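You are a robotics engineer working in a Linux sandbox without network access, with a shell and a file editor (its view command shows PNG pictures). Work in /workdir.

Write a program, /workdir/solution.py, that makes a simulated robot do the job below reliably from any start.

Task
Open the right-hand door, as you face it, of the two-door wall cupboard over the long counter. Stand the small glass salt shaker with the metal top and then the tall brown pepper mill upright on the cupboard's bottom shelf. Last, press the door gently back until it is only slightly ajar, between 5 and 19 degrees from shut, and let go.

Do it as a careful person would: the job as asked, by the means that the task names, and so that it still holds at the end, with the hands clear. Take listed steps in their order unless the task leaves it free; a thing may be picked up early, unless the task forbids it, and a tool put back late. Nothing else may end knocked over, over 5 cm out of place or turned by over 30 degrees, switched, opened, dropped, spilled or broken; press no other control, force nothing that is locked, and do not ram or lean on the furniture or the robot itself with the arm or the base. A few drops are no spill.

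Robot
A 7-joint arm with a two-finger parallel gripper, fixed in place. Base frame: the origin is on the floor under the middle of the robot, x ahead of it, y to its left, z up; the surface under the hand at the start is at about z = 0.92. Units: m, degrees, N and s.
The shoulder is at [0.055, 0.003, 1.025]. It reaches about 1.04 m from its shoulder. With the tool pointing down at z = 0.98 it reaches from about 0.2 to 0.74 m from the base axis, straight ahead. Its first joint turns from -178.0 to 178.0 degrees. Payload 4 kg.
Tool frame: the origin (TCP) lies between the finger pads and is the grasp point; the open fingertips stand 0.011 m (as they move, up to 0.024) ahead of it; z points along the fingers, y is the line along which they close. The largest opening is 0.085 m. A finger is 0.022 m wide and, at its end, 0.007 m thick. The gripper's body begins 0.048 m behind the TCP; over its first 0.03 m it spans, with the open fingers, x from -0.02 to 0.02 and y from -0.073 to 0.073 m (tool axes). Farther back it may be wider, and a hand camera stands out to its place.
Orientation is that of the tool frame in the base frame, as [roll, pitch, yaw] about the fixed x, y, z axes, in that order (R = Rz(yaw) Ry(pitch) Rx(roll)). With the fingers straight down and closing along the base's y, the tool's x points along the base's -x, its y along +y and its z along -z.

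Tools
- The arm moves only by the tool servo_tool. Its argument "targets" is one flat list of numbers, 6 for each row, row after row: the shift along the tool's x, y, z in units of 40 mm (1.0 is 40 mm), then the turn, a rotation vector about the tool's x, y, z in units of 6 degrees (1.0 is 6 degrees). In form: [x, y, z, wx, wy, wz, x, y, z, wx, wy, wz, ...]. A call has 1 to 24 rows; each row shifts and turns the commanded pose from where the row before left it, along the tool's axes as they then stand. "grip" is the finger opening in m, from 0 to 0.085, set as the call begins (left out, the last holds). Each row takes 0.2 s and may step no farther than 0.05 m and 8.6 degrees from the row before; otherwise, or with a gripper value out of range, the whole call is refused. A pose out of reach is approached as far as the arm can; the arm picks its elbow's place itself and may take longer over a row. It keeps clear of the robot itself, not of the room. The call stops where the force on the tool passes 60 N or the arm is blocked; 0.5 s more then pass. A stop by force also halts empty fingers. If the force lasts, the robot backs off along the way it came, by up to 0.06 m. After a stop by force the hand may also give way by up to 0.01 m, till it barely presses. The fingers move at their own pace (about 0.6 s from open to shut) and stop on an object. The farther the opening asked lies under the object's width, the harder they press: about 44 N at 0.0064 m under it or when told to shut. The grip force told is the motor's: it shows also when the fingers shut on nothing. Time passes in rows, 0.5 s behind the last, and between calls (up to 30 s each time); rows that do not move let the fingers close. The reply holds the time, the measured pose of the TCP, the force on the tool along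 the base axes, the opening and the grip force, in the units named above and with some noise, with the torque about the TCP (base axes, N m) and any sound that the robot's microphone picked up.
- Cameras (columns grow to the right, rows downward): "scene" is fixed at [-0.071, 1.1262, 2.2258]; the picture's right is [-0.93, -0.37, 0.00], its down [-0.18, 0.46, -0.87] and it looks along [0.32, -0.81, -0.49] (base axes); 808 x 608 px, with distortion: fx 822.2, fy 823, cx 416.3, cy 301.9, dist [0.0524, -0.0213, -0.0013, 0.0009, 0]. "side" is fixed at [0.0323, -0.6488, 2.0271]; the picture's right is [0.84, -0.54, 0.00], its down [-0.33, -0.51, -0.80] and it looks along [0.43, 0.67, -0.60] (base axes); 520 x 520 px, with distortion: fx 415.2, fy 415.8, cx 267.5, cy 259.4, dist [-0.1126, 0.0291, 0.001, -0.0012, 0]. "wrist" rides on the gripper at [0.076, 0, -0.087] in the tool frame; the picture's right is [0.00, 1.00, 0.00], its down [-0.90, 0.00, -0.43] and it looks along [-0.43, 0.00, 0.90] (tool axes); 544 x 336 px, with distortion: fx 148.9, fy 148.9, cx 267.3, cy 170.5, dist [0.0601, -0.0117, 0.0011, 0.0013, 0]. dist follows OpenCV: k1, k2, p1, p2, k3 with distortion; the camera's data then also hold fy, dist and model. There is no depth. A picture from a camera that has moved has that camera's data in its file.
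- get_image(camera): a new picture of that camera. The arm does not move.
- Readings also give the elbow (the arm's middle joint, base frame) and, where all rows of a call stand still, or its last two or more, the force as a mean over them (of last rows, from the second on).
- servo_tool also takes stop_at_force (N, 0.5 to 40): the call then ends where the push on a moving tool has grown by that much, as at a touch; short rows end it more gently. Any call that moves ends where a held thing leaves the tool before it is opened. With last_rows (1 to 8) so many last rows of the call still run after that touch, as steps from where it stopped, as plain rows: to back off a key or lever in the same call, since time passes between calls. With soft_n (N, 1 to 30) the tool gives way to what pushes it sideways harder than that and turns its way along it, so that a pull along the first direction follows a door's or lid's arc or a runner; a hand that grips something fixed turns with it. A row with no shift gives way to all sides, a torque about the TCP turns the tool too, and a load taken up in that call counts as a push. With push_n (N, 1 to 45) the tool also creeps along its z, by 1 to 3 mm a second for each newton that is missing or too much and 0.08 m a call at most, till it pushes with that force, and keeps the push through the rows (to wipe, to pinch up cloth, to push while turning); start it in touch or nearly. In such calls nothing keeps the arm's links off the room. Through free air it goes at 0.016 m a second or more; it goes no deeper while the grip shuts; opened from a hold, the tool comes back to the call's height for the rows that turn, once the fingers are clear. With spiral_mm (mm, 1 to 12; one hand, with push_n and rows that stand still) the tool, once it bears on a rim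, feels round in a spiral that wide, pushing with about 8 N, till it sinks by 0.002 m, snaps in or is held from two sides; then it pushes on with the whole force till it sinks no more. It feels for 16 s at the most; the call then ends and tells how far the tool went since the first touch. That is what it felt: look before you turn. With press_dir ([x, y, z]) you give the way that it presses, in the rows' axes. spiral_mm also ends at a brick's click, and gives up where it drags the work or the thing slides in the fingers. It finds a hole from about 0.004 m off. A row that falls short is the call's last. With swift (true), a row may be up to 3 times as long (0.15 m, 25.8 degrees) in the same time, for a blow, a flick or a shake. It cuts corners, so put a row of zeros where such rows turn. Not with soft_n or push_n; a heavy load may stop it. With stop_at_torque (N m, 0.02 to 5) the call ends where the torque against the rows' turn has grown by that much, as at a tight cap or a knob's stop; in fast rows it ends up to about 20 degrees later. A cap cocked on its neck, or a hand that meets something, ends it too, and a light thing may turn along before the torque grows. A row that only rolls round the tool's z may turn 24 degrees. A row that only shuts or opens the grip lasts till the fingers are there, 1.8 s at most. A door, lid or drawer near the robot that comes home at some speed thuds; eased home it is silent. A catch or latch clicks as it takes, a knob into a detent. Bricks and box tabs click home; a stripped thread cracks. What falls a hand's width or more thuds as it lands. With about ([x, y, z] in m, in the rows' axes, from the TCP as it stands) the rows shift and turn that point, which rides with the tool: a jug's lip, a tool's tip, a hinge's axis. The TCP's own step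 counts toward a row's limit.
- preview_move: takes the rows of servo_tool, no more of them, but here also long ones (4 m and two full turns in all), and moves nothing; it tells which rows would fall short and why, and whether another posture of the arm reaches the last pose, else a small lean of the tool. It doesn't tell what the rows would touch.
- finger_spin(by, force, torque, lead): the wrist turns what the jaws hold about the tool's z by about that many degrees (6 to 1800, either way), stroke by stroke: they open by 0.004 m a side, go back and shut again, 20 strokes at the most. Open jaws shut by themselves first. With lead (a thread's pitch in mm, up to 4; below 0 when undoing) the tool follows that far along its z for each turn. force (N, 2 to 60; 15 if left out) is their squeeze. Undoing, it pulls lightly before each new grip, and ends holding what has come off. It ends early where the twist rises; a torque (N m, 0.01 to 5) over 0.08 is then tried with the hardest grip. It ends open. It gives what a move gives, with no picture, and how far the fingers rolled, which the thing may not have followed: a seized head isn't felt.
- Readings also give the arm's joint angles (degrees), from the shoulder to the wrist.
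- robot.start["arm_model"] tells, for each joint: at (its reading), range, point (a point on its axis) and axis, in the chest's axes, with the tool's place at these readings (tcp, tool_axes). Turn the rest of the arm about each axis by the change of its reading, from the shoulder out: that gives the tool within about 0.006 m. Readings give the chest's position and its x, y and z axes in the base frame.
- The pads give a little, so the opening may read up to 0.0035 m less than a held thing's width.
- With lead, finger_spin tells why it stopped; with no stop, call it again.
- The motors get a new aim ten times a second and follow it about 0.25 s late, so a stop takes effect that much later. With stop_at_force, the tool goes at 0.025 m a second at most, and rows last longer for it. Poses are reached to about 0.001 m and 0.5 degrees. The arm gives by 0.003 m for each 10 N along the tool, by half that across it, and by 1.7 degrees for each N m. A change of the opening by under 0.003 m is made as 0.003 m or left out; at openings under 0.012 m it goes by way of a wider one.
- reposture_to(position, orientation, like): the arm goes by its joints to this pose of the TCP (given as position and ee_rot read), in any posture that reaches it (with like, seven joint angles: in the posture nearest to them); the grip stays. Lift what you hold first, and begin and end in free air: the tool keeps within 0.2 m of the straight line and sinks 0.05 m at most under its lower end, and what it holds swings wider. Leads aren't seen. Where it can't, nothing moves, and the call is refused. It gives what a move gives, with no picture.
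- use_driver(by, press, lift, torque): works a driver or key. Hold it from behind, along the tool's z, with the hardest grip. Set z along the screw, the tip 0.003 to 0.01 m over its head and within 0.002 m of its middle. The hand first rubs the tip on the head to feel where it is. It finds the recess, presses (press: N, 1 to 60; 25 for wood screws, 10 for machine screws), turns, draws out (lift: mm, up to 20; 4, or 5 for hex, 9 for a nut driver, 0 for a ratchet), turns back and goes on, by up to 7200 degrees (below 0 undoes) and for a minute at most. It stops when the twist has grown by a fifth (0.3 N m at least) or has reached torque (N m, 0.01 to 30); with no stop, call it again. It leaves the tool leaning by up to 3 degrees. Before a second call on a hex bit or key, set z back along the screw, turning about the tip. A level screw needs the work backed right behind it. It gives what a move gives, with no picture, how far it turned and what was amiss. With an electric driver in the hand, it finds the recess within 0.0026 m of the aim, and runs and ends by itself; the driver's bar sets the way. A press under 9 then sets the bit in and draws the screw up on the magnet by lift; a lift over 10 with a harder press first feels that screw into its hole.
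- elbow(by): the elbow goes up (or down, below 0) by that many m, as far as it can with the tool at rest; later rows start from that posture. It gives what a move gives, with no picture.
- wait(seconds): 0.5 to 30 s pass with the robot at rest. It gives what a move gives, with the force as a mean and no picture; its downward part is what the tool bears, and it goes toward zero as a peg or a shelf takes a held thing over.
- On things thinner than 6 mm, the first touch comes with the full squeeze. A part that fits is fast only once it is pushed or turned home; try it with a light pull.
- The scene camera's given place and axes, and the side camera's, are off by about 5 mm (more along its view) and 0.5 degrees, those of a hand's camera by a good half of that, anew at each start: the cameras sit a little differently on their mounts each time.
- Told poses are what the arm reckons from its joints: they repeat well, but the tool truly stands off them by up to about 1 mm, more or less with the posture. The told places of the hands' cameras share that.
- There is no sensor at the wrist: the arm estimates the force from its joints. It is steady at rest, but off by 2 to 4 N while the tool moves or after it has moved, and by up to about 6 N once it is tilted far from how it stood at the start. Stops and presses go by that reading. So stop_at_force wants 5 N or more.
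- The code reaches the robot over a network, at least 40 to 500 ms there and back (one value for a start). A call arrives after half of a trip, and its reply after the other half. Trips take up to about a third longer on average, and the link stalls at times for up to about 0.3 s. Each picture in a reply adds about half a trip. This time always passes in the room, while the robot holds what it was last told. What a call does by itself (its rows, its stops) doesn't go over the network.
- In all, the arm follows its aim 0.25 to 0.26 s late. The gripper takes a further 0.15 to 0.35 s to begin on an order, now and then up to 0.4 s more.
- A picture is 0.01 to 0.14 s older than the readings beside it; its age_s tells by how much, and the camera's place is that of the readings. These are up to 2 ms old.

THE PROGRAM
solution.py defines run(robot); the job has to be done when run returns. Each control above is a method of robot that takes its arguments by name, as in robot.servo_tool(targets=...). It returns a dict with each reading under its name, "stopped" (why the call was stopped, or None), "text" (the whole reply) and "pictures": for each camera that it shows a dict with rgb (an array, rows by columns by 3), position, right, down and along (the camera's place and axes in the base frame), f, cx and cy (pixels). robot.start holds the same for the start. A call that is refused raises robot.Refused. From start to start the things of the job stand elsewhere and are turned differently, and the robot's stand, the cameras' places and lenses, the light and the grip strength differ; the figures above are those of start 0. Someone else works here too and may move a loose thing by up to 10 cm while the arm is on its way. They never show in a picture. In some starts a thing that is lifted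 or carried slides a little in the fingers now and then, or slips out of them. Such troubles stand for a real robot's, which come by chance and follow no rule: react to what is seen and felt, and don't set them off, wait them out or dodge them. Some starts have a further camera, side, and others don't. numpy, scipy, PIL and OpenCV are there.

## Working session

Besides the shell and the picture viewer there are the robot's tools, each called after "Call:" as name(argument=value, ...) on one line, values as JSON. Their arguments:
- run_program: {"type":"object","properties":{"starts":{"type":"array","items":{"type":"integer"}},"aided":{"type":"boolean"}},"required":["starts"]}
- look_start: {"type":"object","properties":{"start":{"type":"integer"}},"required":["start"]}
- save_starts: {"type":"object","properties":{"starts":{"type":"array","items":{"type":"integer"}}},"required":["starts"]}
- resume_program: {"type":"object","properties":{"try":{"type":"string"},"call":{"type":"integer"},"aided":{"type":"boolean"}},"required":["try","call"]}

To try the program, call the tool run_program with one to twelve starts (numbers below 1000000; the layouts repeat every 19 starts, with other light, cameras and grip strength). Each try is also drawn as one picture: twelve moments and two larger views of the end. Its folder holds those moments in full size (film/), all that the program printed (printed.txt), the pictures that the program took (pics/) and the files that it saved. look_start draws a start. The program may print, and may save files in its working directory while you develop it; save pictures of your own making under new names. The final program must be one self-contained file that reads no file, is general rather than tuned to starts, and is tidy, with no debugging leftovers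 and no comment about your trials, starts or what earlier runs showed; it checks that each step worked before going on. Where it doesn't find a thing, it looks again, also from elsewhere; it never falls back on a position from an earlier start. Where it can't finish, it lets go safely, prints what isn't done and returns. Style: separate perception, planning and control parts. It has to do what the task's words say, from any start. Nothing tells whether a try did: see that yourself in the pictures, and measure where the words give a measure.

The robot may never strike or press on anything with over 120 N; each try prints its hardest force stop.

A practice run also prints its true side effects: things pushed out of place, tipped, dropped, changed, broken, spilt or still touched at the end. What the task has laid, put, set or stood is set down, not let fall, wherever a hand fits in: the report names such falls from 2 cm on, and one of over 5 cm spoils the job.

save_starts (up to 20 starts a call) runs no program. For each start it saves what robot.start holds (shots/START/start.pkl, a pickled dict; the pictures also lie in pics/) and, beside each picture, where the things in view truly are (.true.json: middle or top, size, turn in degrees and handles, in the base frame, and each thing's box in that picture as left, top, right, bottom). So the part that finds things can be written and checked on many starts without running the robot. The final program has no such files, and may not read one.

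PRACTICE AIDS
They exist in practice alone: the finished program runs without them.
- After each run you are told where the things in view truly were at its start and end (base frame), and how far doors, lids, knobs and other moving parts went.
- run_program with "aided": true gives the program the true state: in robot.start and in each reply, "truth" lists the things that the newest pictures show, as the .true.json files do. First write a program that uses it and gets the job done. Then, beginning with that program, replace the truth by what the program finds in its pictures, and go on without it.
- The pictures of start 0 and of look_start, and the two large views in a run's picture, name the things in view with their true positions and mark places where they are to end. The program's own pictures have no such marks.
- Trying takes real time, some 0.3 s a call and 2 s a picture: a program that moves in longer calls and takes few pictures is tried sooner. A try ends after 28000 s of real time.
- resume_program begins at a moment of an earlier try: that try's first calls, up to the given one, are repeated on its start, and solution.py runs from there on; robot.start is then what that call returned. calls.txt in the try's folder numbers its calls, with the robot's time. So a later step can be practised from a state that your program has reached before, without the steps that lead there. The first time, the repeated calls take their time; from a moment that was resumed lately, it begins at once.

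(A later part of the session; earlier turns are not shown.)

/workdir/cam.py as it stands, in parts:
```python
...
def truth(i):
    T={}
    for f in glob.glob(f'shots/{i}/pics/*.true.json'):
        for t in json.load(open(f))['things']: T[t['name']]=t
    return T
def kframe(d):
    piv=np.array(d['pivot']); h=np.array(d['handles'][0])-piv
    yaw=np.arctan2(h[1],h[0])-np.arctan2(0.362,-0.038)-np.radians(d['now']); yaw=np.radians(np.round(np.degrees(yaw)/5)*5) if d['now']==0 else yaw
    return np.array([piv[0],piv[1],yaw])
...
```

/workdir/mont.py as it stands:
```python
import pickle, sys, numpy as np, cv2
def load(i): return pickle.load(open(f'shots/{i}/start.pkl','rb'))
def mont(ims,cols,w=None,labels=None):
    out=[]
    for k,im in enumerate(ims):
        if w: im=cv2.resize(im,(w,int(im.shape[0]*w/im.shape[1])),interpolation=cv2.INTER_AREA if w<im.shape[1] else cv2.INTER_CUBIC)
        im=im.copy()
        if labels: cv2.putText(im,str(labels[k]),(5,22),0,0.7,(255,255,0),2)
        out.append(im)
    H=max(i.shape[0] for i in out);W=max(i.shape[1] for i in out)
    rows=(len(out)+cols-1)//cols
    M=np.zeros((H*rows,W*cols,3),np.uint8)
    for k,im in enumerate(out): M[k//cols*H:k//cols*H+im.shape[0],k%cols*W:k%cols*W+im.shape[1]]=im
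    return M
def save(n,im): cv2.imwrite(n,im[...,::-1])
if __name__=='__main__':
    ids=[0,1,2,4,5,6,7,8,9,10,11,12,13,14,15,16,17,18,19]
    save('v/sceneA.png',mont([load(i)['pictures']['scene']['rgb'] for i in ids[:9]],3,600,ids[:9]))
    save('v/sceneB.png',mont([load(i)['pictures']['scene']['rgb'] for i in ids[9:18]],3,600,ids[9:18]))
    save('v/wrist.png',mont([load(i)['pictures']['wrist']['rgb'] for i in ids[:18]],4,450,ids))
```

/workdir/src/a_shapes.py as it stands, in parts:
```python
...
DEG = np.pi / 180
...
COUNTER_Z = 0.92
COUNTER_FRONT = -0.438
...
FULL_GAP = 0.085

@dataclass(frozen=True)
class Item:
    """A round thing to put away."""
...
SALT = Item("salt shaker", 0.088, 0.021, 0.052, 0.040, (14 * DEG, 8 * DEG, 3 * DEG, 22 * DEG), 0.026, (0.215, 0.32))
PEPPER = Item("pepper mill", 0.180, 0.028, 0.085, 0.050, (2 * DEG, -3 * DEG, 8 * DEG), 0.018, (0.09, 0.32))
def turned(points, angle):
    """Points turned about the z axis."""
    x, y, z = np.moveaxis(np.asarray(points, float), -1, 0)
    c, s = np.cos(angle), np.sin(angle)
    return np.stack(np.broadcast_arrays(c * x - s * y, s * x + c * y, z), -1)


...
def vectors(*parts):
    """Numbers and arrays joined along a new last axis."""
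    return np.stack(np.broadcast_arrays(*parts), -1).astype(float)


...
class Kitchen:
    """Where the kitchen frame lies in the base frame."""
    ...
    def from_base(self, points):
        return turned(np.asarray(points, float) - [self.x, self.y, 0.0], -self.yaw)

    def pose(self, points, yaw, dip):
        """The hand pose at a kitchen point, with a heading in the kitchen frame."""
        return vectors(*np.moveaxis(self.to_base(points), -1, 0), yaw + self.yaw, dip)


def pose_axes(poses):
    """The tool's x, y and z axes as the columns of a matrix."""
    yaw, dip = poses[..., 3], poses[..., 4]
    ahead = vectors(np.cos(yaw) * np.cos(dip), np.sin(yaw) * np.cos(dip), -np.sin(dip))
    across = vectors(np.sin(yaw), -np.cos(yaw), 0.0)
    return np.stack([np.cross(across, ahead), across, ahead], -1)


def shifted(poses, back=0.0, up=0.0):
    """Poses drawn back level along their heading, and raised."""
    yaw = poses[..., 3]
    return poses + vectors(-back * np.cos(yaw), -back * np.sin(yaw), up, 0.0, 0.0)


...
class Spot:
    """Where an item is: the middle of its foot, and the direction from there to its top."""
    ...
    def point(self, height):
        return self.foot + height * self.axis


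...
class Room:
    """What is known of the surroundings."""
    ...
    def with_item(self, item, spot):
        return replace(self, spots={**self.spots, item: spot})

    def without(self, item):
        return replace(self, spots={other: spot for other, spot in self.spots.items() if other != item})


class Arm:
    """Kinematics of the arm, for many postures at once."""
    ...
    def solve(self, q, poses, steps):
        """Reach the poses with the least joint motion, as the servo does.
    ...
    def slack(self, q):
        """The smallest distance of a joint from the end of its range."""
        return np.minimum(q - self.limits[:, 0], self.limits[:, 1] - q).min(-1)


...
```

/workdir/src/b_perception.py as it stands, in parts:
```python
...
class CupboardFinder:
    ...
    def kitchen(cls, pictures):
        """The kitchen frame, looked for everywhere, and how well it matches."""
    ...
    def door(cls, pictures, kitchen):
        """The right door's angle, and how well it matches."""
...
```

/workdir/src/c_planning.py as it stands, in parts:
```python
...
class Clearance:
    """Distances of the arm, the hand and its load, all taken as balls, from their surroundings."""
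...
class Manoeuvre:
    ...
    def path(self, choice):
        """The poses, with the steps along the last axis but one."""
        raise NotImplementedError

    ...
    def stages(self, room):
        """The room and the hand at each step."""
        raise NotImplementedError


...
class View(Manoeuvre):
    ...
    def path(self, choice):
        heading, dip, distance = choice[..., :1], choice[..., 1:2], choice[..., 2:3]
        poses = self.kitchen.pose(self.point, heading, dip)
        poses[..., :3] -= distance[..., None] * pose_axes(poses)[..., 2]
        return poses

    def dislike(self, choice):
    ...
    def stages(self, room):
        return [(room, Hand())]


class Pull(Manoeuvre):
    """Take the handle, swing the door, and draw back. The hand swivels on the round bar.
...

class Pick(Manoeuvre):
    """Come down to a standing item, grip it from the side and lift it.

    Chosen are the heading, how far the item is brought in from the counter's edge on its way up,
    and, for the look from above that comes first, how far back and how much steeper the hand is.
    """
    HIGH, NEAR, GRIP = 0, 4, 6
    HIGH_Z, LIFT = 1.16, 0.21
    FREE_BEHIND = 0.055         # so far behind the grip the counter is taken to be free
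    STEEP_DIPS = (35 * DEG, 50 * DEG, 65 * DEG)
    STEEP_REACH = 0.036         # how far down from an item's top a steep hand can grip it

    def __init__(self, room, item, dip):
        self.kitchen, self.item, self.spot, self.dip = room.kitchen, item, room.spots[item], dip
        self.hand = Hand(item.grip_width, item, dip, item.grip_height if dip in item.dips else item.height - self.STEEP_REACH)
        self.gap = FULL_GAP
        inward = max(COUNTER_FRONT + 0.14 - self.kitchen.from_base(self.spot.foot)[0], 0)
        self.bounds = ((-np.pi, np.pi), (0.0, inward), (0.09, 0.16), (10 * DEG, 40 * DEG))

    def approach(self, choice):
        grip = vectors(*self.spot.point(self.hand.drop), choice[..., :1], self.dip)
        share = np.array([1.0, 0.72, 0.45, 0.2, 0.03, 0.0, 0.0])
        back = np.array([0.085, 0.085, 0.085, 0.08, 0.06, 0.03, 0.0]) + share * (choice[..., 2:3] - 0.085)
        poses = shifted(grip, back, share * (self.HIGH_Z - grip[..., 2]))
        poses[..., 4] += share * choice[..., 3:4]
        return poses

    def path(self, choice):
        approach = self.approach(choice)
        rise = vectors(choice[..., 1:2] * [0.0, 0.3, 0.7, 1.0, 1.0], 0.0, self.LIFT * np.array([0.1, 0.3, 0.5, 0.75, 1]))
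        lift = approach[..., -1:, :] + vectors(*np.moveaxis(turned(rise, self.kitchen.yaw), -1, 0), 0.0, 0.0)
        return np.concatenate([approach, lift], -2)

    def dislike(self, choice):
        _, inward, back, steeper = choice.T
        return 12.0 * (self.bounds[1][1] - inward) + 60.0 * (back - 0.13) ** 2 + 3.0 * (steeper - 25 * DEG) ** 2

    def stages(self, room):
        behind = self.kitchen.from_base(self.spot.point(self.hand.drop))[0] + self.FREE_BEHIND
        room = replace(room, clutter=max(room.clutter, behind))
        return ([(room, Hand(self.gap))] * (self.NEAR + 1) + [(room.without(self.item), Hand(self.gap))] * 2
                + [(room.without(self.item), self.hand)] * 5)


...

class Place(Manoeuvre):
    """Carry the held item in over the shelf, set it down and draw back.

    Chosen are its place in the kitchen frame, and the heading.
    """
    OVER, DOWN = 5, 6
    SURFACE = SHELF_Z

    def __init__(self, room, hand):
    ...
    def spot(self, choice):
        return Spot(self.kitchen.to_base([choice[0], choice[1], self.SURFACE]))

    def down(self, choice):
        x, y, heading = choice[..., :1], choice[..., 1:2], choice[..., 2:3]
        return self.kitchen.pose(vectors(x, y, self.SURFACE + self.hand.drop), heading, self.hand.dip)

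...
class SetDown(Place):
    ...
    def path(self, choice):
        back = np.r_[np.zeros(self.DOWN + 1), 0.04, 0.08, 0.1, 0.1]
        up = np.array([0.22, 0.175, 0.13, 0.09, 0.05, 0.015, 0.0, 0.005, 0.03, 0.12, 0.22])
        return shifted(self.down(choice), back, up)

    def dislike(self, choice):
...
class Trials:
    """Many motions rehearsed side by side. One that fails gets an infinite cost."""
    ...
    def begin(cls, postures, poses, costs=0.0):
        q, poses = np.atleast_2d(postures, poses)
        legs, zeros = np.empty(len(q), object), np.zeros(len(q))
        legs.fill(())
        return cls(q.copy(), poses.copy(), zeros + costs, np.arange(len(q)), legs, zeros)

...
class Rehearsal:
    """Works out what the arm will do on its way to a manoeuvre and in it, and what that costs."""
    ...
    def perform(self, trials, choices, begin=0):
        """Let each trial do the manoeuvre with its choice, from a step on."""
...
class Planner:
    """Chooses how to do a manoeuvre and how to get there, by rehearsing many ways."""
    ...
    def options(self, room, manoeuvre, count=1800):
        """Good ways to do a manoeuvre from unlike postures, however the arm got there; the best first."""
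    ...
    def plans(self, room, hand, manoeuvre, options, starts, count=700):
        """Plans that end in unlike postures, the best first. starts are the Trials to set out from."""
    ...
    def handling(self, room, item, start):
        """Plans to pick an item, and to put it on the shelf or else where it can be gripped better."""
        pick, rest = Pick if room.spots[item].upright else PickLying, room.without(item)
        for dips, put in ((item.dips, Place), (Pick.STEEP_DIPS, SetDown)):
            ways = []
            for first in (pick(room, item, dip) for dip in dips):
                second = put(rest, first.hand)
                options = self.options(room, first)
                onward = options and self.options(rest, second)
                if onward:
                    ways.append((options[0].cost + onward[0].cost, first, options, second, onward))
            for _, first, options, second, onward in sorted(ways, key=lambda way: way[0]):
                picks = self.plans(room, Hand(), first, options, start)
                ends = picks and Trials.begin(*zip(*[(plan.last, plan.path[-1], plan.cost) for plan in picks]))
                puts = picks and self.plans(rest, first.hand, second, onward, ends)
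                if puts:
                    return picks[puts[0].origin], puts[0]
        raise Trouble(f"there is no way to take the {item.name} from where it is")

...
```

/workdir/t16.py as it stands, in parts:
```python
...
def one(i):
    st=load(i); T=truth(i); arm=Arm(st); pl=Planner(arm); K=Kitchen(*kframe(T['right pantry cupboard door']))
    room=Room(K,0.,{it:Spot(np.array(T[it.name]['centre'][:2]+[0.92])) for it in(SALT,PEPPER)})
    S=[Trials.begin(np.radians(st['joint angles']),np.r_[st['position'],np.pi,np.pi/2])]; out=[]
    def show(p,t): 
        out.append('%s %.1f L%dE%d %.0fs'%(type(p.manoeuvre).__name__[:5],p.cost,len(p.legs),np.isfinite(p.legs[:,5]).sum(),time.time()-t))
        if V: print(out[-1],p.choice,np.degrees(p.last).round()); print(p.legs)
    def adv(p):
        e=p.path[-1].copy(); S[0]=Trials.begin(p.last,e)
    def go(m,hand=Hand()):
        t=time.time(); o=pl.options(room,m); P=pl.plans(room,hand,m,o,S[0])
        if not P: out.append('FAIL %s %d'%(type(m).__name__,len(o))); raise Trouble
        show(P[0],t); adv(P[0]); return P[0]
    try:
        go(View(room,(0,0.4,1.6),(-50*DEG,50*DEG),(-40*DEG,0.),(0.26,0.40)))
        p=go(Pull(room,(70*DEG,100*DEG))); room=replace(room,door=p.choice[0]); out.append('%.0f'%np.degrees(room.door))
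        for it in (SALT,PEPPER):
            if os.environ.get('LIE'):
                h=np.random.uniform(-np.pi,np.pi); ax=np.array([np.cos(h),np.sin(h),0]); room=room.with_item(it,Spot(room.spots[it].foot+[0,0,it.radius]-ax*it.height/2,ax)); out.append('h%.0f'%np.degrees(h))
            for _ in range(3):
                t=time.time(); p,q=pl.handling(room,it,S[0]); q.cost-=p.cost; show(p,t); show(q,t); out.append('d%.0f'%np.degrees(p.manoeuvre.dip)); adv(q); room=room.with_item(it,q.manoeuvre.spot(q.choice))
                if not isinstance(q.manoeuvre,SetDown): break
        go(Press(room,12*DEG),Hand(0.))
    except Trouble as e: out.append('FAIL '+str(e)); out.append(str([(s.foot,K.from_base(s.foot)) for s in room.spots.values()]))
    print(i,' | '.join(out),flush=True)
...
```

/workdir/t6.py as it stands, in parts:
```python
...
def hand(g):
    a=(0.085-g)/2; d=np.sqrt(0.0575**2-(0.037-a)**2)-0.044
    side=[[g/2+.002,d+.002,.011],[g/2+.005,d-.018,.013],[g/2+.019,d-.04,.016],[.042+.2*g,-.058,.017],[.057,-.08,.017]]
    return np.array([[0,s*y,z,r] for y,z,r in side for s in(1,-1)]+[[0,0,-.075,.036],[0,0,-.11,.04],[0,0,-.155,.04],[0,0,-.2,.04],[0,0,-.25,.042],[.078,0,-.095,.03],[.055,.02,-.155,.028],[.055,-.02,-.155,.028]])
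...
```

```bash
cd /workdir && cat > t17.py <<'E'
import os; os.environ['OMP_NUM_THREADS']='1'
import sys,time,collections
exec(open('src/a_shapes.py').read()+open('src/c_planning.py').read())
from cam import load,truth,kframe
np.set_printoptions(precision=3,suppress=True,linewidth=220)
def why(arm,room,m,n=3000):
    rng=np.random.default_rng(0); low,high=np.array(m.bounds).T; ch=rng.uniform(low,high,(n,len(low))); P=m.path(ch)
    q,l,err,_=arm.solve(rng.uniform(*arm.limits.T,(n,7)),P[:,0],16); ok=err<0.002; C=collections.Counter(); C['noik']=(~ok).sum()
    g=Clearance(room,m.stages(room)[0][1],True)(l); bad=ok&(g.min(1)<.018)
    for b in g.argmin(1)[bad]: C['arr b%d'%b]+=1
    ok&=~bad
    for s,st in enumerate(m.stages(room)):
        q0=q; q,l,err,ease=arm.solve(q,P[:,s],2); g=Clearance(*st)(l)
        for name,bad in(('err',err>.002),('ease',ease<.02),('jump',np.abs(q-q0).max(1)>25*DEG),('slack',arm.slack(q)<5*DEG)):
            C['s%d %s'%(s,name)]+=(ok&bad).sum(); ok&=~bad
        bad=ok&(g.min(1)<.006)
        for b in g.argmin(1)[bad]: C['s%d b%d'%(s,b)]+=1
        ok&=~bad
    return int(ok.sum()),[(k,int(v)) for k,v in C.most_common(9) if v]
if __name__=='__main__':
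  for i,it,h,door in((5,SALT,None,100),(1,SALT,159,100),(2,PEPPER,-175,100),(5,PEPPER,-161,100),(6,PEPPER,-55,100)):
    st=load(i); T=truth(i); arm=Arm(st); K=Kitchen(*kframe(T['right pantry cupboard door']))
    room=Room(K,door*DEG,{x:Spot(np.array(T[x.name]['centre'][:2]+[0.92])) for x in(SALT,PEPPER) if x is PEPPER or it is SALT})
    if h is not None:
        ax=turned([1.,0,0],h*DEG); room=room.with_item(it,Spot(room.spots[it].foot+[0,0,it.radius]-ax*it.height/2,ax))
    print(i,it.name,[s.foot for s in room.spots.values()])
    for dip in it.dips[:2]+Pick.STEEP_DIPS:
        m=(Pick if h is None else PickLying)(room,it,dip); print('  ',round(dip/DEG),why(arm,room,m))
E
python t17.py
```

```text
5 salt shaker [array([0.252, 0.12 , 0.92 ]), array([0.226, 0.015, 0.92 ])]
   14 (0, [('noik', 2484), ('arr b1', 73), ('s0 slack', 60), ('s1 b11', 56), ('s1 b12', 40), ('arr b25', 30), ('arr b24', 29), ('arr b6', 26), ('arr b7', 26)])
   8 (0, [('noik', 2500), ('arr b1', 76), ('s0 slack', 59), ('s1 b11', 47), ('s1 b12', 43), ('arr b24', 30), ('arr b25', 27), ('arr b6', 25), ('s1 slack', 25)])
   35 (3, [('noik', 2391), ('arr b9', 74), ('s0 slack', 74), ('arr b7', 60), ('arr b10', 58), ('s1 b11', 48), ('arr b1', 45), ('arr b3', 38), ('arr b6', 31)])
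   50 (20, [('noik', 2291), ('arr b9', 108), ('arr b10', 94), ('s0 slack', 85), ('arr b8', 48), ('arr b3', 45), ('arr b6', 44), ('arr b4', 42), ('arr b5', 38)])
   65 (44, [('noik', 2214), ('s0 slack', 107), ('arr b10', 79), ('arr b3', 73), ('arr b5', 63), ('arr b6', 54), ('arr b9', 47), ('arr b4', 43), ('arr b7', 33)])
1 salt shaker [array([0.413, 0.06 , 0.941]), array([ 0.518, -0.065,  0.92 ])]
   14 (495, [('noik', 1999), ('s0 slack', 195), ('arr b3', 140), ('arr b4', 79), ('s6 err', 34), ('s8 err', 20), ('s6 slack', 14), ('s5 err', 9), ('arr b2', 8)])
   8 (426, [('noik', 2103), ('s0 slack', 220), ('arr b3', 112), ('arr b4', 57), ('s5 slack', 16), ('s3 slack', 14), ('s5 err', 11), ('s4 err', 8), ('s6 err', 7)])
   35 (190, [('noik', 1799), ('s6 slack', 325), ('s0 slack', 234), ('arr b1', 145), ('arr b5', 140), ('s6 err', 80), ('arr b2', 55), ('s4 b3', 12), ('s8 err', 9)])
   50 (0, [('noik', 1723), ('s4 slack', 347), ('arr b1', 256), ('arr b6', 248), ('s0 slack', 200), ('s5 slack', 127), ('s5 err', 47), ('s4 err', 22), ('s4 b5', 14)])
   65 (0, [('noik', 1570), ('arr b1', 317), ('arr b6', 300), ('s0 slack', 259), ('s2 slack', 252), ('s3 slack', 177), ('arr b7', 63), ('s3 err', 49), ('arr b0', 13)])
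2 pepper mill [array([ 0.559, -0.148,  0.948])]
   2 (0, [('noik', 2223), ('arr b9', 349), ('arr b10', 290), ('arr b8', 138)])
   -3 (0, [('noik', 2307), ('arr b9', 293), ('arr b10', 282), ('arr b8', 118)])
   35 (566, [('noik', 1625), ('s0 slack', 389), ('arr b4', 123), ('arr b3', 118), ('s5 err', 58), ('s9 err', 36), ('s4 err', 32), ('s8 err', 19), ('s10 err', 12)])
   50 (0, [('noik', 1508), ('s5 slack', 455), ('s0 slack', 342), ('arr b4', 257), ('s6 slack', 169), ('arr b3', 129), ('s6 err', 73), ('s5 err', 41), ('s4 err', 26)])
   65 (0, [('noik', 1417), ('arr b27', 1319), ('arr b4', 196), ('arr b3', 68)])
5 pepper mill [array([0.311, 0.044, 0.948])]
   2 (0, [('noik', 2257), ('arr b10', 220), ('arr b8', 160), ('arr b9', 135), ('arr b3', 127), ('arr b4', 101)])
   -3 (0, [('noik', 2309), ('arr b8', 221), ('arr b10', 168), ('arr b3', 119), ('arr b4', 97), ('arr b9', 86)])
   35 (0, [('noik', 2048), ('s0 slack', 360), ('s2 b27', 154), ('arr b5', 143), ('s3 b27', 113), ('arr b1', 83), ('s1 b27', 44), ('arr b2', 34), ('s3 slack', 8)])
   50 (0, [('noik', 1994), ('s0 slack', 219), ('s2 b27', 209), ('s1 b27', 159), ('arr b5', 139), ('arr b1', 112), ('arr b27', 112), ('arr b2', 32), ('arr b19', 9)])
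   65 (0, [('noik', 1956), ('s1 b27', 312), ('arr b27', 233), ('s0 slack', 216), ('arr b1', 103), ('arr b2', 67), ('arr b5', 53), ('arr b4', 41), ('arr b19', 10)])
6 pepper mill [array([ 0.349, -0.009,  0.948])]
   2 (0, [('noik', 2138), ('arr b10', 645), ('arr b9', 174), ('arr b8', 43)])
   -3 (0, [('noik', 2122), ('arr b10', 630), ('arr b9', 125), ('arr b7', 53), ('arr b8', 37), ('s0 slack', 33)])
   35 (0, [('noik', 3000)])
   50 (0, [('noik', 3000)])
   65 (0, [('noik', 3000)])
```

```bash
cd /workdir && python - <<'E'
p='src/c_planning.py'; s=open(p).read()
a=s.index('class Pick(Manoeuvre):'); b=s.index('class Place(Manoeuvre):')
s=s[:a]+'''class Pick(Manoeuvre):
    """Come down to an item, grip it so that it is upright when the hand is at a given dip, and lift it.

    Chosen are the heading; how far the item is brought in from the counter's edge on its way up;
    the distance and the dip for the look from above that comes first; and how much lower than
    usual a steep hand stays, to pass under the door.
    """
    NEAR, GRIP = 4, 6
    HIGH_Z, LIFT = 1.16, 0.21
    STEEP_DIPS = (35 * DEG, 55 * DEG, 80 * DEG)
    STEEP_REACH = 0.036         # how far down from an item's top a steep hand can grip it

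    def __init__(self, room, item, dip):
        self.kitchen, self.item, spot = room.kitchen, item, room.spots[item]
        self.hand = Hand(item.grip_width, item, dip, item.grip_height if dip in item.dips else item.height - self.STEEP_REACH)
        self.point, self.dip = spot.point(self.hand.drop), dip + np.arccos(spot.axis[2])
        self.point[2] = max(self.point[2], COUNTER_Z + 0.027)       # keeps the fingertips off the counter
        self.gap = FULL_GAP if spot.upright else min(item.grip_width + 0.03, FULL_GAP)
        self.free_behind = 0.055 if self.dip < 30 * DEG else 0.16   # so far the counter is taken to be free
        headings = (-np.pi, np.pi) if spot.upright else (np.arctan2(spot.axis[1], spot.axis[0]),) * 2
        inward = max(COUNTER_FRONT + 0.14 - self.kitchen.from_base(self.point)[0], 0)
        self.bounds = (headings, (0.0, inward), (0.09, 0.16), 0.7 * self.dip + np.array([10, 45]) * DEG,
                       (0.0, 0.0 if self.dip < 30 * DEG else 0.1))

    def path(self, choice):
        heading, inward, distance, look, lower = (choice[..., k:k + 1] for k in range(5))
        grip = vectors(*self.point, heading, self.dip)
        share = np.array([1.0, 0.72, 0.45, 0.2, 0.03, 0.0, 0.0])
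        approach = drawn_back(grip, np.array([0.085, 0.085, 0.085, 0.08, 0.06, 0.03, 0.0]) + share * (distance - 0.085))
        approach[..., 2] += share * (self.HIGH_Z - lower - approach[..., :1, 2])
        approach[..., 4] += share * (look - self.dip)
        rise = vectors(inward * [0.0, 0.3, 0.7, 1.0, 1.0], 0.0, (self.LIFT - lower) * [0.1, 0.3, 0.5, 0.75, 1.0])
        lift = grip + vectors(*np.moveaxis(turned(rise, self.kitchen.yaw), -1, 0), 0.0, 0.0)
        return np.concatenate([approach, lift], -2)

    def dislike(self, choice):
        _, inward, distance, look, lower = choice.T
        return (12.0 * (self.bounds[1][1] - inward) + 60.0 * (distance - 0.13) ** 2
                + 3.0 * (look - np.mean(self.bounds[3])) ** 2 + 8.0 * lower)

    def stages(self, room):
        room = replace(room, clutter=max(room.clutter, self.kitchen.from_base(self.point)[0] + self.free_behind))
        return ([(room, Hand(self.gap))] * (self.NEAR + 1) + [(room.without(self.item), Hand(self.gap))] * 2
                + [(room.without(self.item), self.hand)] * 5)


'''+s[b:]
s=s.replace('''        poses = self.kitchen.pose(self.point, heading, dip)
        poses[..., :3] -= distance[..., None] * pose_axes(poses)[..., 2]
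        return poses
''','''        return drawn_back(self.kitchen.pose(self.point, heading, dip), distance)
''')
s=s.replace('''        back = np.r_[np.zeros(self.DOWN + 1), 0.04, 0.08, 0.1, 0.1]
        up = np.array([0.22, 0.175, 0.13, 0.09, 0.05, 0.015, 0.0, 0.005, 0.03, 0.12, 0.22])
        return shifted(self.down(choice), back, up)
''','''        poses = drawn_back(self.down(choice), np.r_[np.zeros(self.DOWN + 1), 0.04, 0.08, 0.1, 0.1])
        poses[..., 2] += [0.15, 0.12, 0.095, 0.07, 0.045, 0.02, 0.0, 0.0, 0.0, 0.0, 0.0]
        poses[..., -2:, 2] += [0.5, 1.0] * np.maximum(Pick.HIGH_Z - poses[..., -1:, 2], 0)
        return poses
''')
s=s.replace('''        pick, rest = Pick if room.spots[item].upright else PickLying, room.without(item)
        for dips, put in ((item.dips, Place), (Pick.STEEP_DIPS, SetDown)):
            ways = []
            for first in (pick(room, item, dip) for dip in dips):''','''        rest = room.without(item)
        for dips, put in ((item.dips, Place), (item.dips[:2] + Pick.STEEP_DIPS, SetDown)):
            ways = []
            for first in (Pick(room, item, dip) for dip in dips):''')
open(p,'w').write(s)
p='src/a_shapes.py'; s=open(p).read()
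s=s.replace('''@dataclass(frozen=True)
class Hand:''','''def drawn_back(poses, distance):
    """Poses drawn back along the fingers."""
    return shifted(poses, distance * np.cos(poses[..., 4]), distance * np.sin(poses[..., 4]))


@dataclass(frozen=True)
class Hand:''')
open(p,'w').write(s)
s=open('t16.py').read()
s=s.replace("h=np.random.uniform(-np.pi,np.pi); ax=np.array([np.cos(h),np.sin(h),0]); room=room.with_item(it,Spot(room.spots[it].foot+[0,0,it.radius]-ax*it.height/2,ax)); out.append('h%.0f'%np.degrees(h))",
"""rng=np.random.default_rng(i*100+int(os.environ['LIE'])+(it is SALT)*50)
                while 1:
                    h=rng.uniform(-np.pi,np.pi); ax=np.array([np.cos(h),np.sin(h),0]); c=room.spots[it].foot+np.r_[rng.normal(0,.06,2),it.radius]; k=K.from_base(c)
                    if -.41<k[0]<-.17 and np.linalg.norm(c[:2])>.22 and all(np.linalg.norm((s.foot-c)[:2])>.1 for o,s in room.spots.items() if o is not it): break
                room=room.with_item(it,Spot(c-ax*it.height/2,ax)); out.append('h%.0f'%np.degrees(h))""").replace("p.manoeuvre.dip","p.manoeuvre.hand.dip")
open('t16.py','w').write(s)
E
(timeout 570 python t16.py 5 14 16 0 1 2 4 6 7 8 9 10 11 12 13 15 17 18 > o1.txt 2>&1 &) ; LIE=1 timeout 570 python t16.py 0 1 2 4 5 6 7 8 9 10 11 12 13 14 15 16 > o2.txt 2>&1; cat o1.txt; echo; cat o2.txt
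```

```text
5 View 4.4 L3E1 3s | Pull 1.1 L1E1 2s | 100 | Pick 3.3 L4E0 12s | SetDo 2.5 L1E0 12s | d80 | Pick 3.6 L4E2 9s | Place 6.1 L4E1 9s | d14 | Pick 2.5 L3E1 6s | Place 5.8 L3E1 6s | d2 | Press 2.0 L3E0 3s
14 View 3.3 L3E0 3s | Pull 1.8 L2E1 3s | 100 | Pick 2.6 L2E0 9s | SetDo 2.8 L1E0 9s | d80 | Pick 2.5 L2E0 6s | Place 3.5 L2E0 6s | d14 | Pick 1.8 L2E1 5s | Place 3.2 L1E0 5s | d-3 | Press 2.1 L2E0 2s
16 View 2.9 L3E0 3s | Pull 0.7 L1E0 1s | 100 | Pick 5.5 L2E1 25s | SetDo 5.1 L1E0 25s | d35 | Pick 3.2 L2E1 5s | Place 3.2 L2E0 5s | d14 | Pick 2.0 L2E0 5s | Place 4.0 L2E0 5s | d2 | Press 2.6 L4E0 4s
0 View 2.9 L3E0 2s | Pull 1.1 L1E0 2s | 91 | Pick 3.2 L2E1 5s | Place 4.6 L1E0 5s | d8 | Pick 1.5 L2E0 5s | Place 4.1 L2E0 5s | d-3 | Press 2.0 L3E0 2s
1 View 2.5 L3E0 2s | Pull 0.7 L1E0 2s | 100 | Pick 3.5 L3E1 5s | Place 4.7 L2E0 5s | d8 | Pick 3.8 L3E1 4s | Place 3.7 L2E0 4s | d2 | Press 2.2 L3E0 3s
2 View 3.0 L3E0 2s | Pull 1.8 L2E1 2s | 100 | Pick 2.7 L2E0 5s | Place 4.3 L1E0 5s | d8 | Pick 2.0 L2E0 5s | Place 3.4 L2E0 5s | d-3 | Press 2.6 L4E0 3s
4 View 3.1 L2E0 2s | Pull 0.7 L1E0 2s | 100 | Pick 1.8 L3E0 6s | Place 4.6 L1E0 6s | d14 | Pick 3.3 L3E1 6s | Place 3.8 L2E0 6s | d-3 | Press 2.4 L3E0 3s
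6 View 2.7 L3E0 2s | Pull 0.8 L1E0 2s | 100 | Pick 5.3 L2E1 6s | Place 4.6 L2E0 6s | d8 | Pick 1.4 L2E0 5s | Place 3.9 L2E0 5s | d-3 | Press 2.1 L3E0 4s
7 View 2.3 L3E0 3s | Pull 1.9 L1E0 2s | 88 | Pick 3.7 L3E2 8s | Place 3.0 L1E0 8s | d14 | Pick 1.0 L1E0 4s | Place 2.8 L1E0 4s | d-3 | Press 1.9 L2E0 2s
8 View 2.8 L3E1 3s | Pull 0.8 L1E0 2s | 100 | Pick 5.6 L3E1 8s | Place 4.0 L3E0 8s | d14 | Pick 1.7 L2E0 5s | Place 3.8 L1E0 5s | d-3 | Press 1.9 L3E0 3s
9 View 2.6 L3E0 3s | Pull 4.6 L1E0 2s | 80 | Pick 1.4 L1E1 6s | Place 2.9 L1E0 6s | d3 | Pick 1.3 L2E0 5s | Place 4.0 L2E0 5s | d-3 | Press 4.1 L3E2 3s
10 View 2.9 L3E0 4s | Pull 0.7 L1E0 2s | 100 | Pick 5.0 L5E1 8s | Place 2.7 L1E0 8s | d14 | Pick 3.1 L4E1 6s | Place 3.9 L2E0 6s | d2 | Press 3.0 L3E1 4s
11 View 3.3 L4E0 3s | Pull 0.7 L1E0 2s | 100 | Pick 3.4 L4E0 10s | Place 3.0 L1E0 10s | d14 | Pick 1.8 L2E1 6s | Place 3.6 L1E0 6s | d2 | Press 2.4 L3E0 3s
12 View 3.8 L4E0 3s | Pull 1.4 L3E0 2s | 100 | Pick 1.9 L3E0 14s | SetDo 2.6 L1E0 14s | d55 | Pick 0.4 L1E0 8s | SetDo 2.4 L1E0 8s | d55 | Pick 0.8 L1E0 8s | SetDo 2.5 L1E0 8s | d35 | Pick 8.2 L3E1 6s | Place 5.4 L3E1 6s | d-3 | Press 3.4 L4E1 5s
13 View 3.2 L3E0 3s | Pull 2.2 L2E0 2s | 88 | Pick 3.5 L3E2 6s | Place 4.2 L2E0 6s | d14 | Pick 1.0 L1E0 4s | Place 3.1 L1E0 4s | d-3 | Press 3.0 L3E0 3s
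15 View 3.1 L2E0 2s | Pull 0.6 L1E0 2s | 100 | Pick 5.5 L2E1 8s | Place 4.8 L2E0 8s | d14 | Pick 1.9 L2E0 6s | Place 3.7 L2E0 6s | d-3 | Press 2.0 L3E0 3s

0 View 2.9 L3E0 2s | Pull 1.1 L1E0 2s | 91 | h159 | Pick 6.8 L4E0 25s | SetDo 6.7 L4E0 25s | d14 | Pick 3.0 L1E1 5s | Place 3.9 L2E0 5s | d8 | h4 | Pick 2.8 L1E0 6s | Place 3.7 L1E0 6s | d-3 | Press 2.0 L2E1 3s
1 View 2.5 L3E0 3s | Pull 0.7 L1E0 2s | 100 | h-178 | FAIL there is no way to take the salt shaker from where it is | [(array([0.4 , 0.11, 0.94]), array([-0.31,  0.2 ,  0.94])), (array([ 0.52, -0.07,  0.92]), array([-0.2 ,  0.03,  0.92]))]
2 View 3.0 L3E0 2s | Pull 1.8 L2E1 2s | 100 | h18 | Pick 4.5 L3E0 7s | Place 3.7 L1E0 7s | d3 | h177 | Pick 4.2 L3E0 19s | SetDo 7.2 L3E0 19s | d35 | Pick 2.0 L3E0 5s | Place 3.2 L1E0 5s | d-3 | Press 2.5 L3E0 3s
4 View 3.1 L2E0 2s | Pull 0.7 L1E0 2s | 100 | h-35 | Pick 5.4 L4E0 9s | Place 3.6 L2E0 9s | d8 | h70 | Pick 3.4 L1E0 6s | Place 4.1 L2E0 6s | d-3 | Press 2.8 L4E1 4s
5 View 4.4 L3E1 3s | Pull 1.1 L1E1 2s | 100 | h167 | FAIL there is no way to take the salt shaker from where it is | [(array([0.35, 0.08, 0.94]), array([-0.27,  0.07,  0.94])), (array([0.23, 0.01, 0.92]), array([-0.39,  0.01,  0.92]))]
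6 View 2.7 L3E0 2s | Pull 0.8 L1E0 2s | 100 | h-143 | Pick 8.9 L6E2 10s | Place 5.8 L3E0 10s | d3 | h117 | Pick 4.3 L4E0 7s | Place 5.5 L3E0 7s | d2 | Press 3.3 L6E0 4s
7 View 2.3 L3E0 3s | Pull 1.9 L1E0 2s | 88 | h-131 | Pick 6.7 L2E0 9s | Place 4.3 L2E0 9s | d8 | h152 | Pick 4.2 L2E0 9s | Place 7.6 L3E0 9s | d8 | Press 2.4 L3E0 4s
8 View 2.8 L3E1 3s | Pull 0.8 L1E0 2s | 100 | h128 | Pick 5.4 L3E1 9s | Place 4.1 L2E0 9s | d14 | h-151 | Pick 5.1 L3E0 8s | Place 5.8 L3E0 8s | d-3 | Press 3.3 L4E0 4s
9 View 2.6 L3E0 3s | Pull 4.6 L1E0 2s | 80 | h135 | Pick 5.4 L2E0 10s | Place 7.8 L3E0 10s | d8 | h80 | Pick 3.4 L2E0 9s | SetDo 6.0 L3E0 9s | d35 | Pick 2.4 L4E0 6s | Place 4.7 L1E0 6s | d-3 | Press 3.0 L2E0 3s
10 View 2.9 L3E0 3s | Pull 0.7 L1E0 2s | 100 | h-112 | Pick 6.7 L4E0 11s | Place 4.7 L2E0 11s | d14 | h41 | Pick 4.3 L2E1 7s | Place 4.3 L2E0 7s | d2 | Press 1.9 L3E0 3s
11 View 3.3 L4E0 3s | Pull 0.7 L1E0 2s | 100 | h91 | Pick 4.9 L3E0 9s | Place 3.7 L2E0 9s | d14 | h140 | Pick 4.6 L4E1 8s | Place 5.4 L2E0 8s | d-3 | Press 2.6 L3E0 4s
12 View 3.8 L4E0 3s | Pull 1.4 L3E0 2s | 100 | h-29 | Pick 9.1 L3E0 10s | Place 8.6 L2E0 10s | d3 | h-20 | Pick 2.7 L1E0 6s | Place 5.2 L1E0 6s | d-3 | Press 2.4 L3E2 3s
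13 View 3.2 L3E0 3s | Pull 2.2 L2E0 2s | 88 | h23 | Pick 9.4 L3E1 12s | Place 9.6 L2E0 12s | d3 | h-145 | Pick 3.7 L2E0 9s | Place 6.6 L4E0 9s | d-3 | Press 2.7 L3E0 4s
14 View 3.3 L3E0 3s | Pull 1.8 L2E1 3s | 100 | h92 | Pick 5.5 L5E1 8s | Place 3.8 L2E0 8s | d14 | h91 | Pick 3.2 L2E0 6s | Place 6.1 L3E0 6s | d8 | Press 2.8 L3E0 3s
15 View 3.1 L2E0 2s | Pull 0.6 L1E0 2s | 100 | h10 | Pick 5.8 L4E1 10s | Place 3.2 L1E0 10s | d8 | h-122 | Pick 4.1 L2E0 6s | Place 4.6 L2E0 6s | d-3 | Press 2.6 L2E0 3s
16 View 2.9 L3E0 3s | Pull 0.7 L1E0 1s | 100 | h170 | FAIL there is no way to take the salt shaker from where it is | [(array([ 0.31, -0.08,  0.94]), array([-0.26, -0.03,  0.94])), (array([ 0.19, -0.14,  0.92]), array([-0.38, -0.09,  0.92]))]
```

```bash
cd /workdir && cat > t18.py <<'E'
exec(open('t17.py').read().split("if __name__")[0])
print(np.degrees(Arm(load(0)).limits).round())
i=12; st=load(i); T=truth(i); arm=Arm(st); K=Kitchen(*kframe(T['right pantry cupboard door'])); pl=Planner(arm)
room=Room(K,100*DEG,{x:Spot(np.array(T[x.name]['centre'][:2]+[0.92])) for x in(SALT,PEPPER)}); print(K,[s.foot for s in room.spots.values()])
for dip in SALT.dips:
    m=Pick(room,SALT,dip); m2=Place(room,m.hand); print(dip/DEG,why(arm,room,m),'\n   ',why(arm,room.without(SALT),m2),[round(o.cost,1) for o in pl.options(room.without(SALT),m2)])
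for i,foot,h in((1,[.4,.11,.941],-178),(5,[.35,.08,.941],167),(16,[.31,-.08,.941],170)):
    st=load(i); T=truth(i); arm=Arm(st); K=Kitchen(*kframe(T['right pantry cupboard door'])); pl=Planner(arm)
    room=Room(K,100*DEG,{PEPPER:Spot(np.array(T[PEPPER.name]['centre'][:2]+[0.92])),SALT:Spot(np.array(foot),turned([1.,0,0],h*DEG))})
    m=Pick(room,SALT,14*DEG); print(i,why(arm,room,m))
    O=pl.options(room,m)
    for o in O[:12]: print('   %.1f'%o.cost,o.choice,np.degrees(o.first).round())
    p=Pull(replace(room,door=0.),(70*DEG,100*DEG)); po=pl.options(replace(room,door=0.),p)[0]; tr=Trials.begin(po.first,p.path(po.choice)[0]); Rehearsal(arm,replace(room,door=0.),Hand(),p,tr.q).perform(tr,po.choice[None]); S=Trials.begin(tr.q,tr.pose); print('from',np.degrees(S.q).round())
    P=pl.plans(room,Hand(),m,O,S); print([(round(p.cost,1),np.degrees(p.last).round()) for p in P])
    if P:
        m2=Place(room,m.hand); Q=pl.plans(room.without(SALT),m.hand,m2,pl.options(room.without(SALT),m2),Trials.begin(*zip(*[(plan.last, plan.path[-1], plan.cost) for plan in P]))); print([round(q.cost,1) for q in Q])
E
python t18.py
```

```text
[[-175.  175.]
 [-126.  126.]
 [-175.  175.]
 [   2.  145.]
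 [-175.  175.]
 [-117.  117.]
 [-175.  175.]]
Kitchen(x=np.float64(0.718), y=np.float64(0.102), yaw=np.float64(-0.0)) [array([0.34 , 0.475, 0.92 ]), array([0.516, 0.249, 0.92 ])]
14.0 (47, [('noik', 2406), ('arr b1', 117), ('s0 slack', 116), ('s1 err', 86), ('arr b6', 27), ('arr b5', 24), ('arr b2', 22), ('arr b7', 20), ('s2 b23', 18)]) 
    (0, [('noik', 2459), ('s1 err', 94), ('s2 err', 81), ('arr b10', 61), ('arr b8', 51), ('s0 slack', 49), ('arr b6', 48), ('arr b9', 47), ('arr b7', 41)]) []
8.0 (27, [('noik', 2404), ('arr b1', 130), ('s0 slack', 125), ('s1 err', 92), ('s2 b23', 26), ('arr b6', 24), ('arr b7', 22), ('arr b5', 22), ('arr b3', 15)]) 
    (0, [('noik', 2235), ('s3 err', 123), ('s2 err', 105), ('s0 slack', 81), ('arr b7', 67), ('arr b10', 66), ('arr b8', 57), ('arr b9', 53), ('s1 err', 52)]) []
3.0 (9, [('noik', 2425), ('arr b1', 130), ('s0 slack', 103), ('s1 err', 101), ('arr b7', 24), ('arr b6', 22), ('arr b5', 19), ('s2 b23', 18), ('arr b3', 15)]) 
    (1, [('noik', 2096), ('s3 err', 117), ('s4 err', 109), ('s0 slack', 107), ('arr b10', 69), ('arr b7', 68), ('s2 err', 67), ('arr b8', 62), ('arr b9', 57)]) [np.float64(3.5), np.float64(3.5), np.float64(3.7)]
22.0 (61, [('noik', 2395), ('s0 slack', 132), ('arr b1', 113), ('s1 err', 56), ('arr b5', 31), ('s3 b24', 28), ('s2 err', 26), ('arr b6', 23), ('arr b2', 23)]) 
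    (0, [('noik', 2990), ('arr b10', 6), ('arr b6', 2), ('arr b9', 1), ('arr b5', 1)]) []
1 (449, [('noik', 2075), ('s0 slack', 172), ('arr b3', 75), ('arr b1', 46), ('arr b4', 39), ('arr b2', 34), ('arr b5', 26), ('s6 err', 22), ('s6 slack', 15)])
   2.9 [-3.107  0.072  0.113  1.764  0.   ] [ -65.   26. -128.   96.   30.   95.  122.]
   3.2 [-3.107  0.072  0.132  1.77   0.   ] [ 31. -13.   2.  98.   6.  85. 153.]
   3.2 [-3.107  0.072  0.131  1.724  0.001] [ 77. -16.  35.  97.  15.  89. 140.]
   3.2 [-3.107  0.072  0.139  1.765  0.   ] [ 113.  -29.   44.   99. -150.  -97.  -64.]
   3.3 [-3.107  0.059  0.118  1.536  0.001] [ -53.   25. -110.   87. -158. -102.  -52.]
   3.4 [-3.107  0.072  0.16   1.8    0.017] [119. -33.  42. 103.  35.  98. 107.]
   3.5 [-3.107  0.037  0.1    1.865  0.005] [-106.   18. -148.  101.   20.   82.  139.]
   3.5 [-3.107  0.067  0.119  1.691  0.033] [ -90.  -44.  -46.   99.  -37.  106. -139.]
   3.7 [-3.107  0.06   0.126  1.866  0.029] [ -90.  -51.  -34.  106.  137. -106.   50.]
   3.7 [-3.107  0.072  0.154  1.609  0.   ] [-11.  -7. -29.  91.  -3.  93. 164.]
   3.9 [-3.107  0.072  0.16   1.639  0.042] [  95.   42.  135.  102.  -33.  105. -140.]
   4.0 [-3.107  0.066  0.137  2.056  0.053] [ -44.   41. -142.  118. -128. -101.  -97.]
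from [[ 97. -65.  41.  31.  -8.  96.  36.]]
[(np.float64(5.3), array([121., -25.,  68.,  91.,  34.,  89., 131.])), (np.float64(6.3), array([ 72.,  -4.,  48.,  90.,   8.,  79., 158.]))]
[]
5 (0, [('noik', 2040), ('arr b16', 268), ('s2 b16', 146), ('s0 slack', 106), ('arr b1', 73), ('s3 b18', 67), ('arr b6', 57), ('arr b3', 56), ('arr b5', 54)])
from [[105. -72. -11.  61.  40.  88.  -1.]]
[]
16 (0, [('noik', 2046), ('arr b16', 253), ('arr b10', 161), ('arr b9', 148), ('arr b14', 104), ('arr b4', 72), ('arr b3', 57), ('arr b12', 54), ('s2 b16', 32)])
from [[ 67. -69.  41.  61. -24.  83.  36.]]
[]
```

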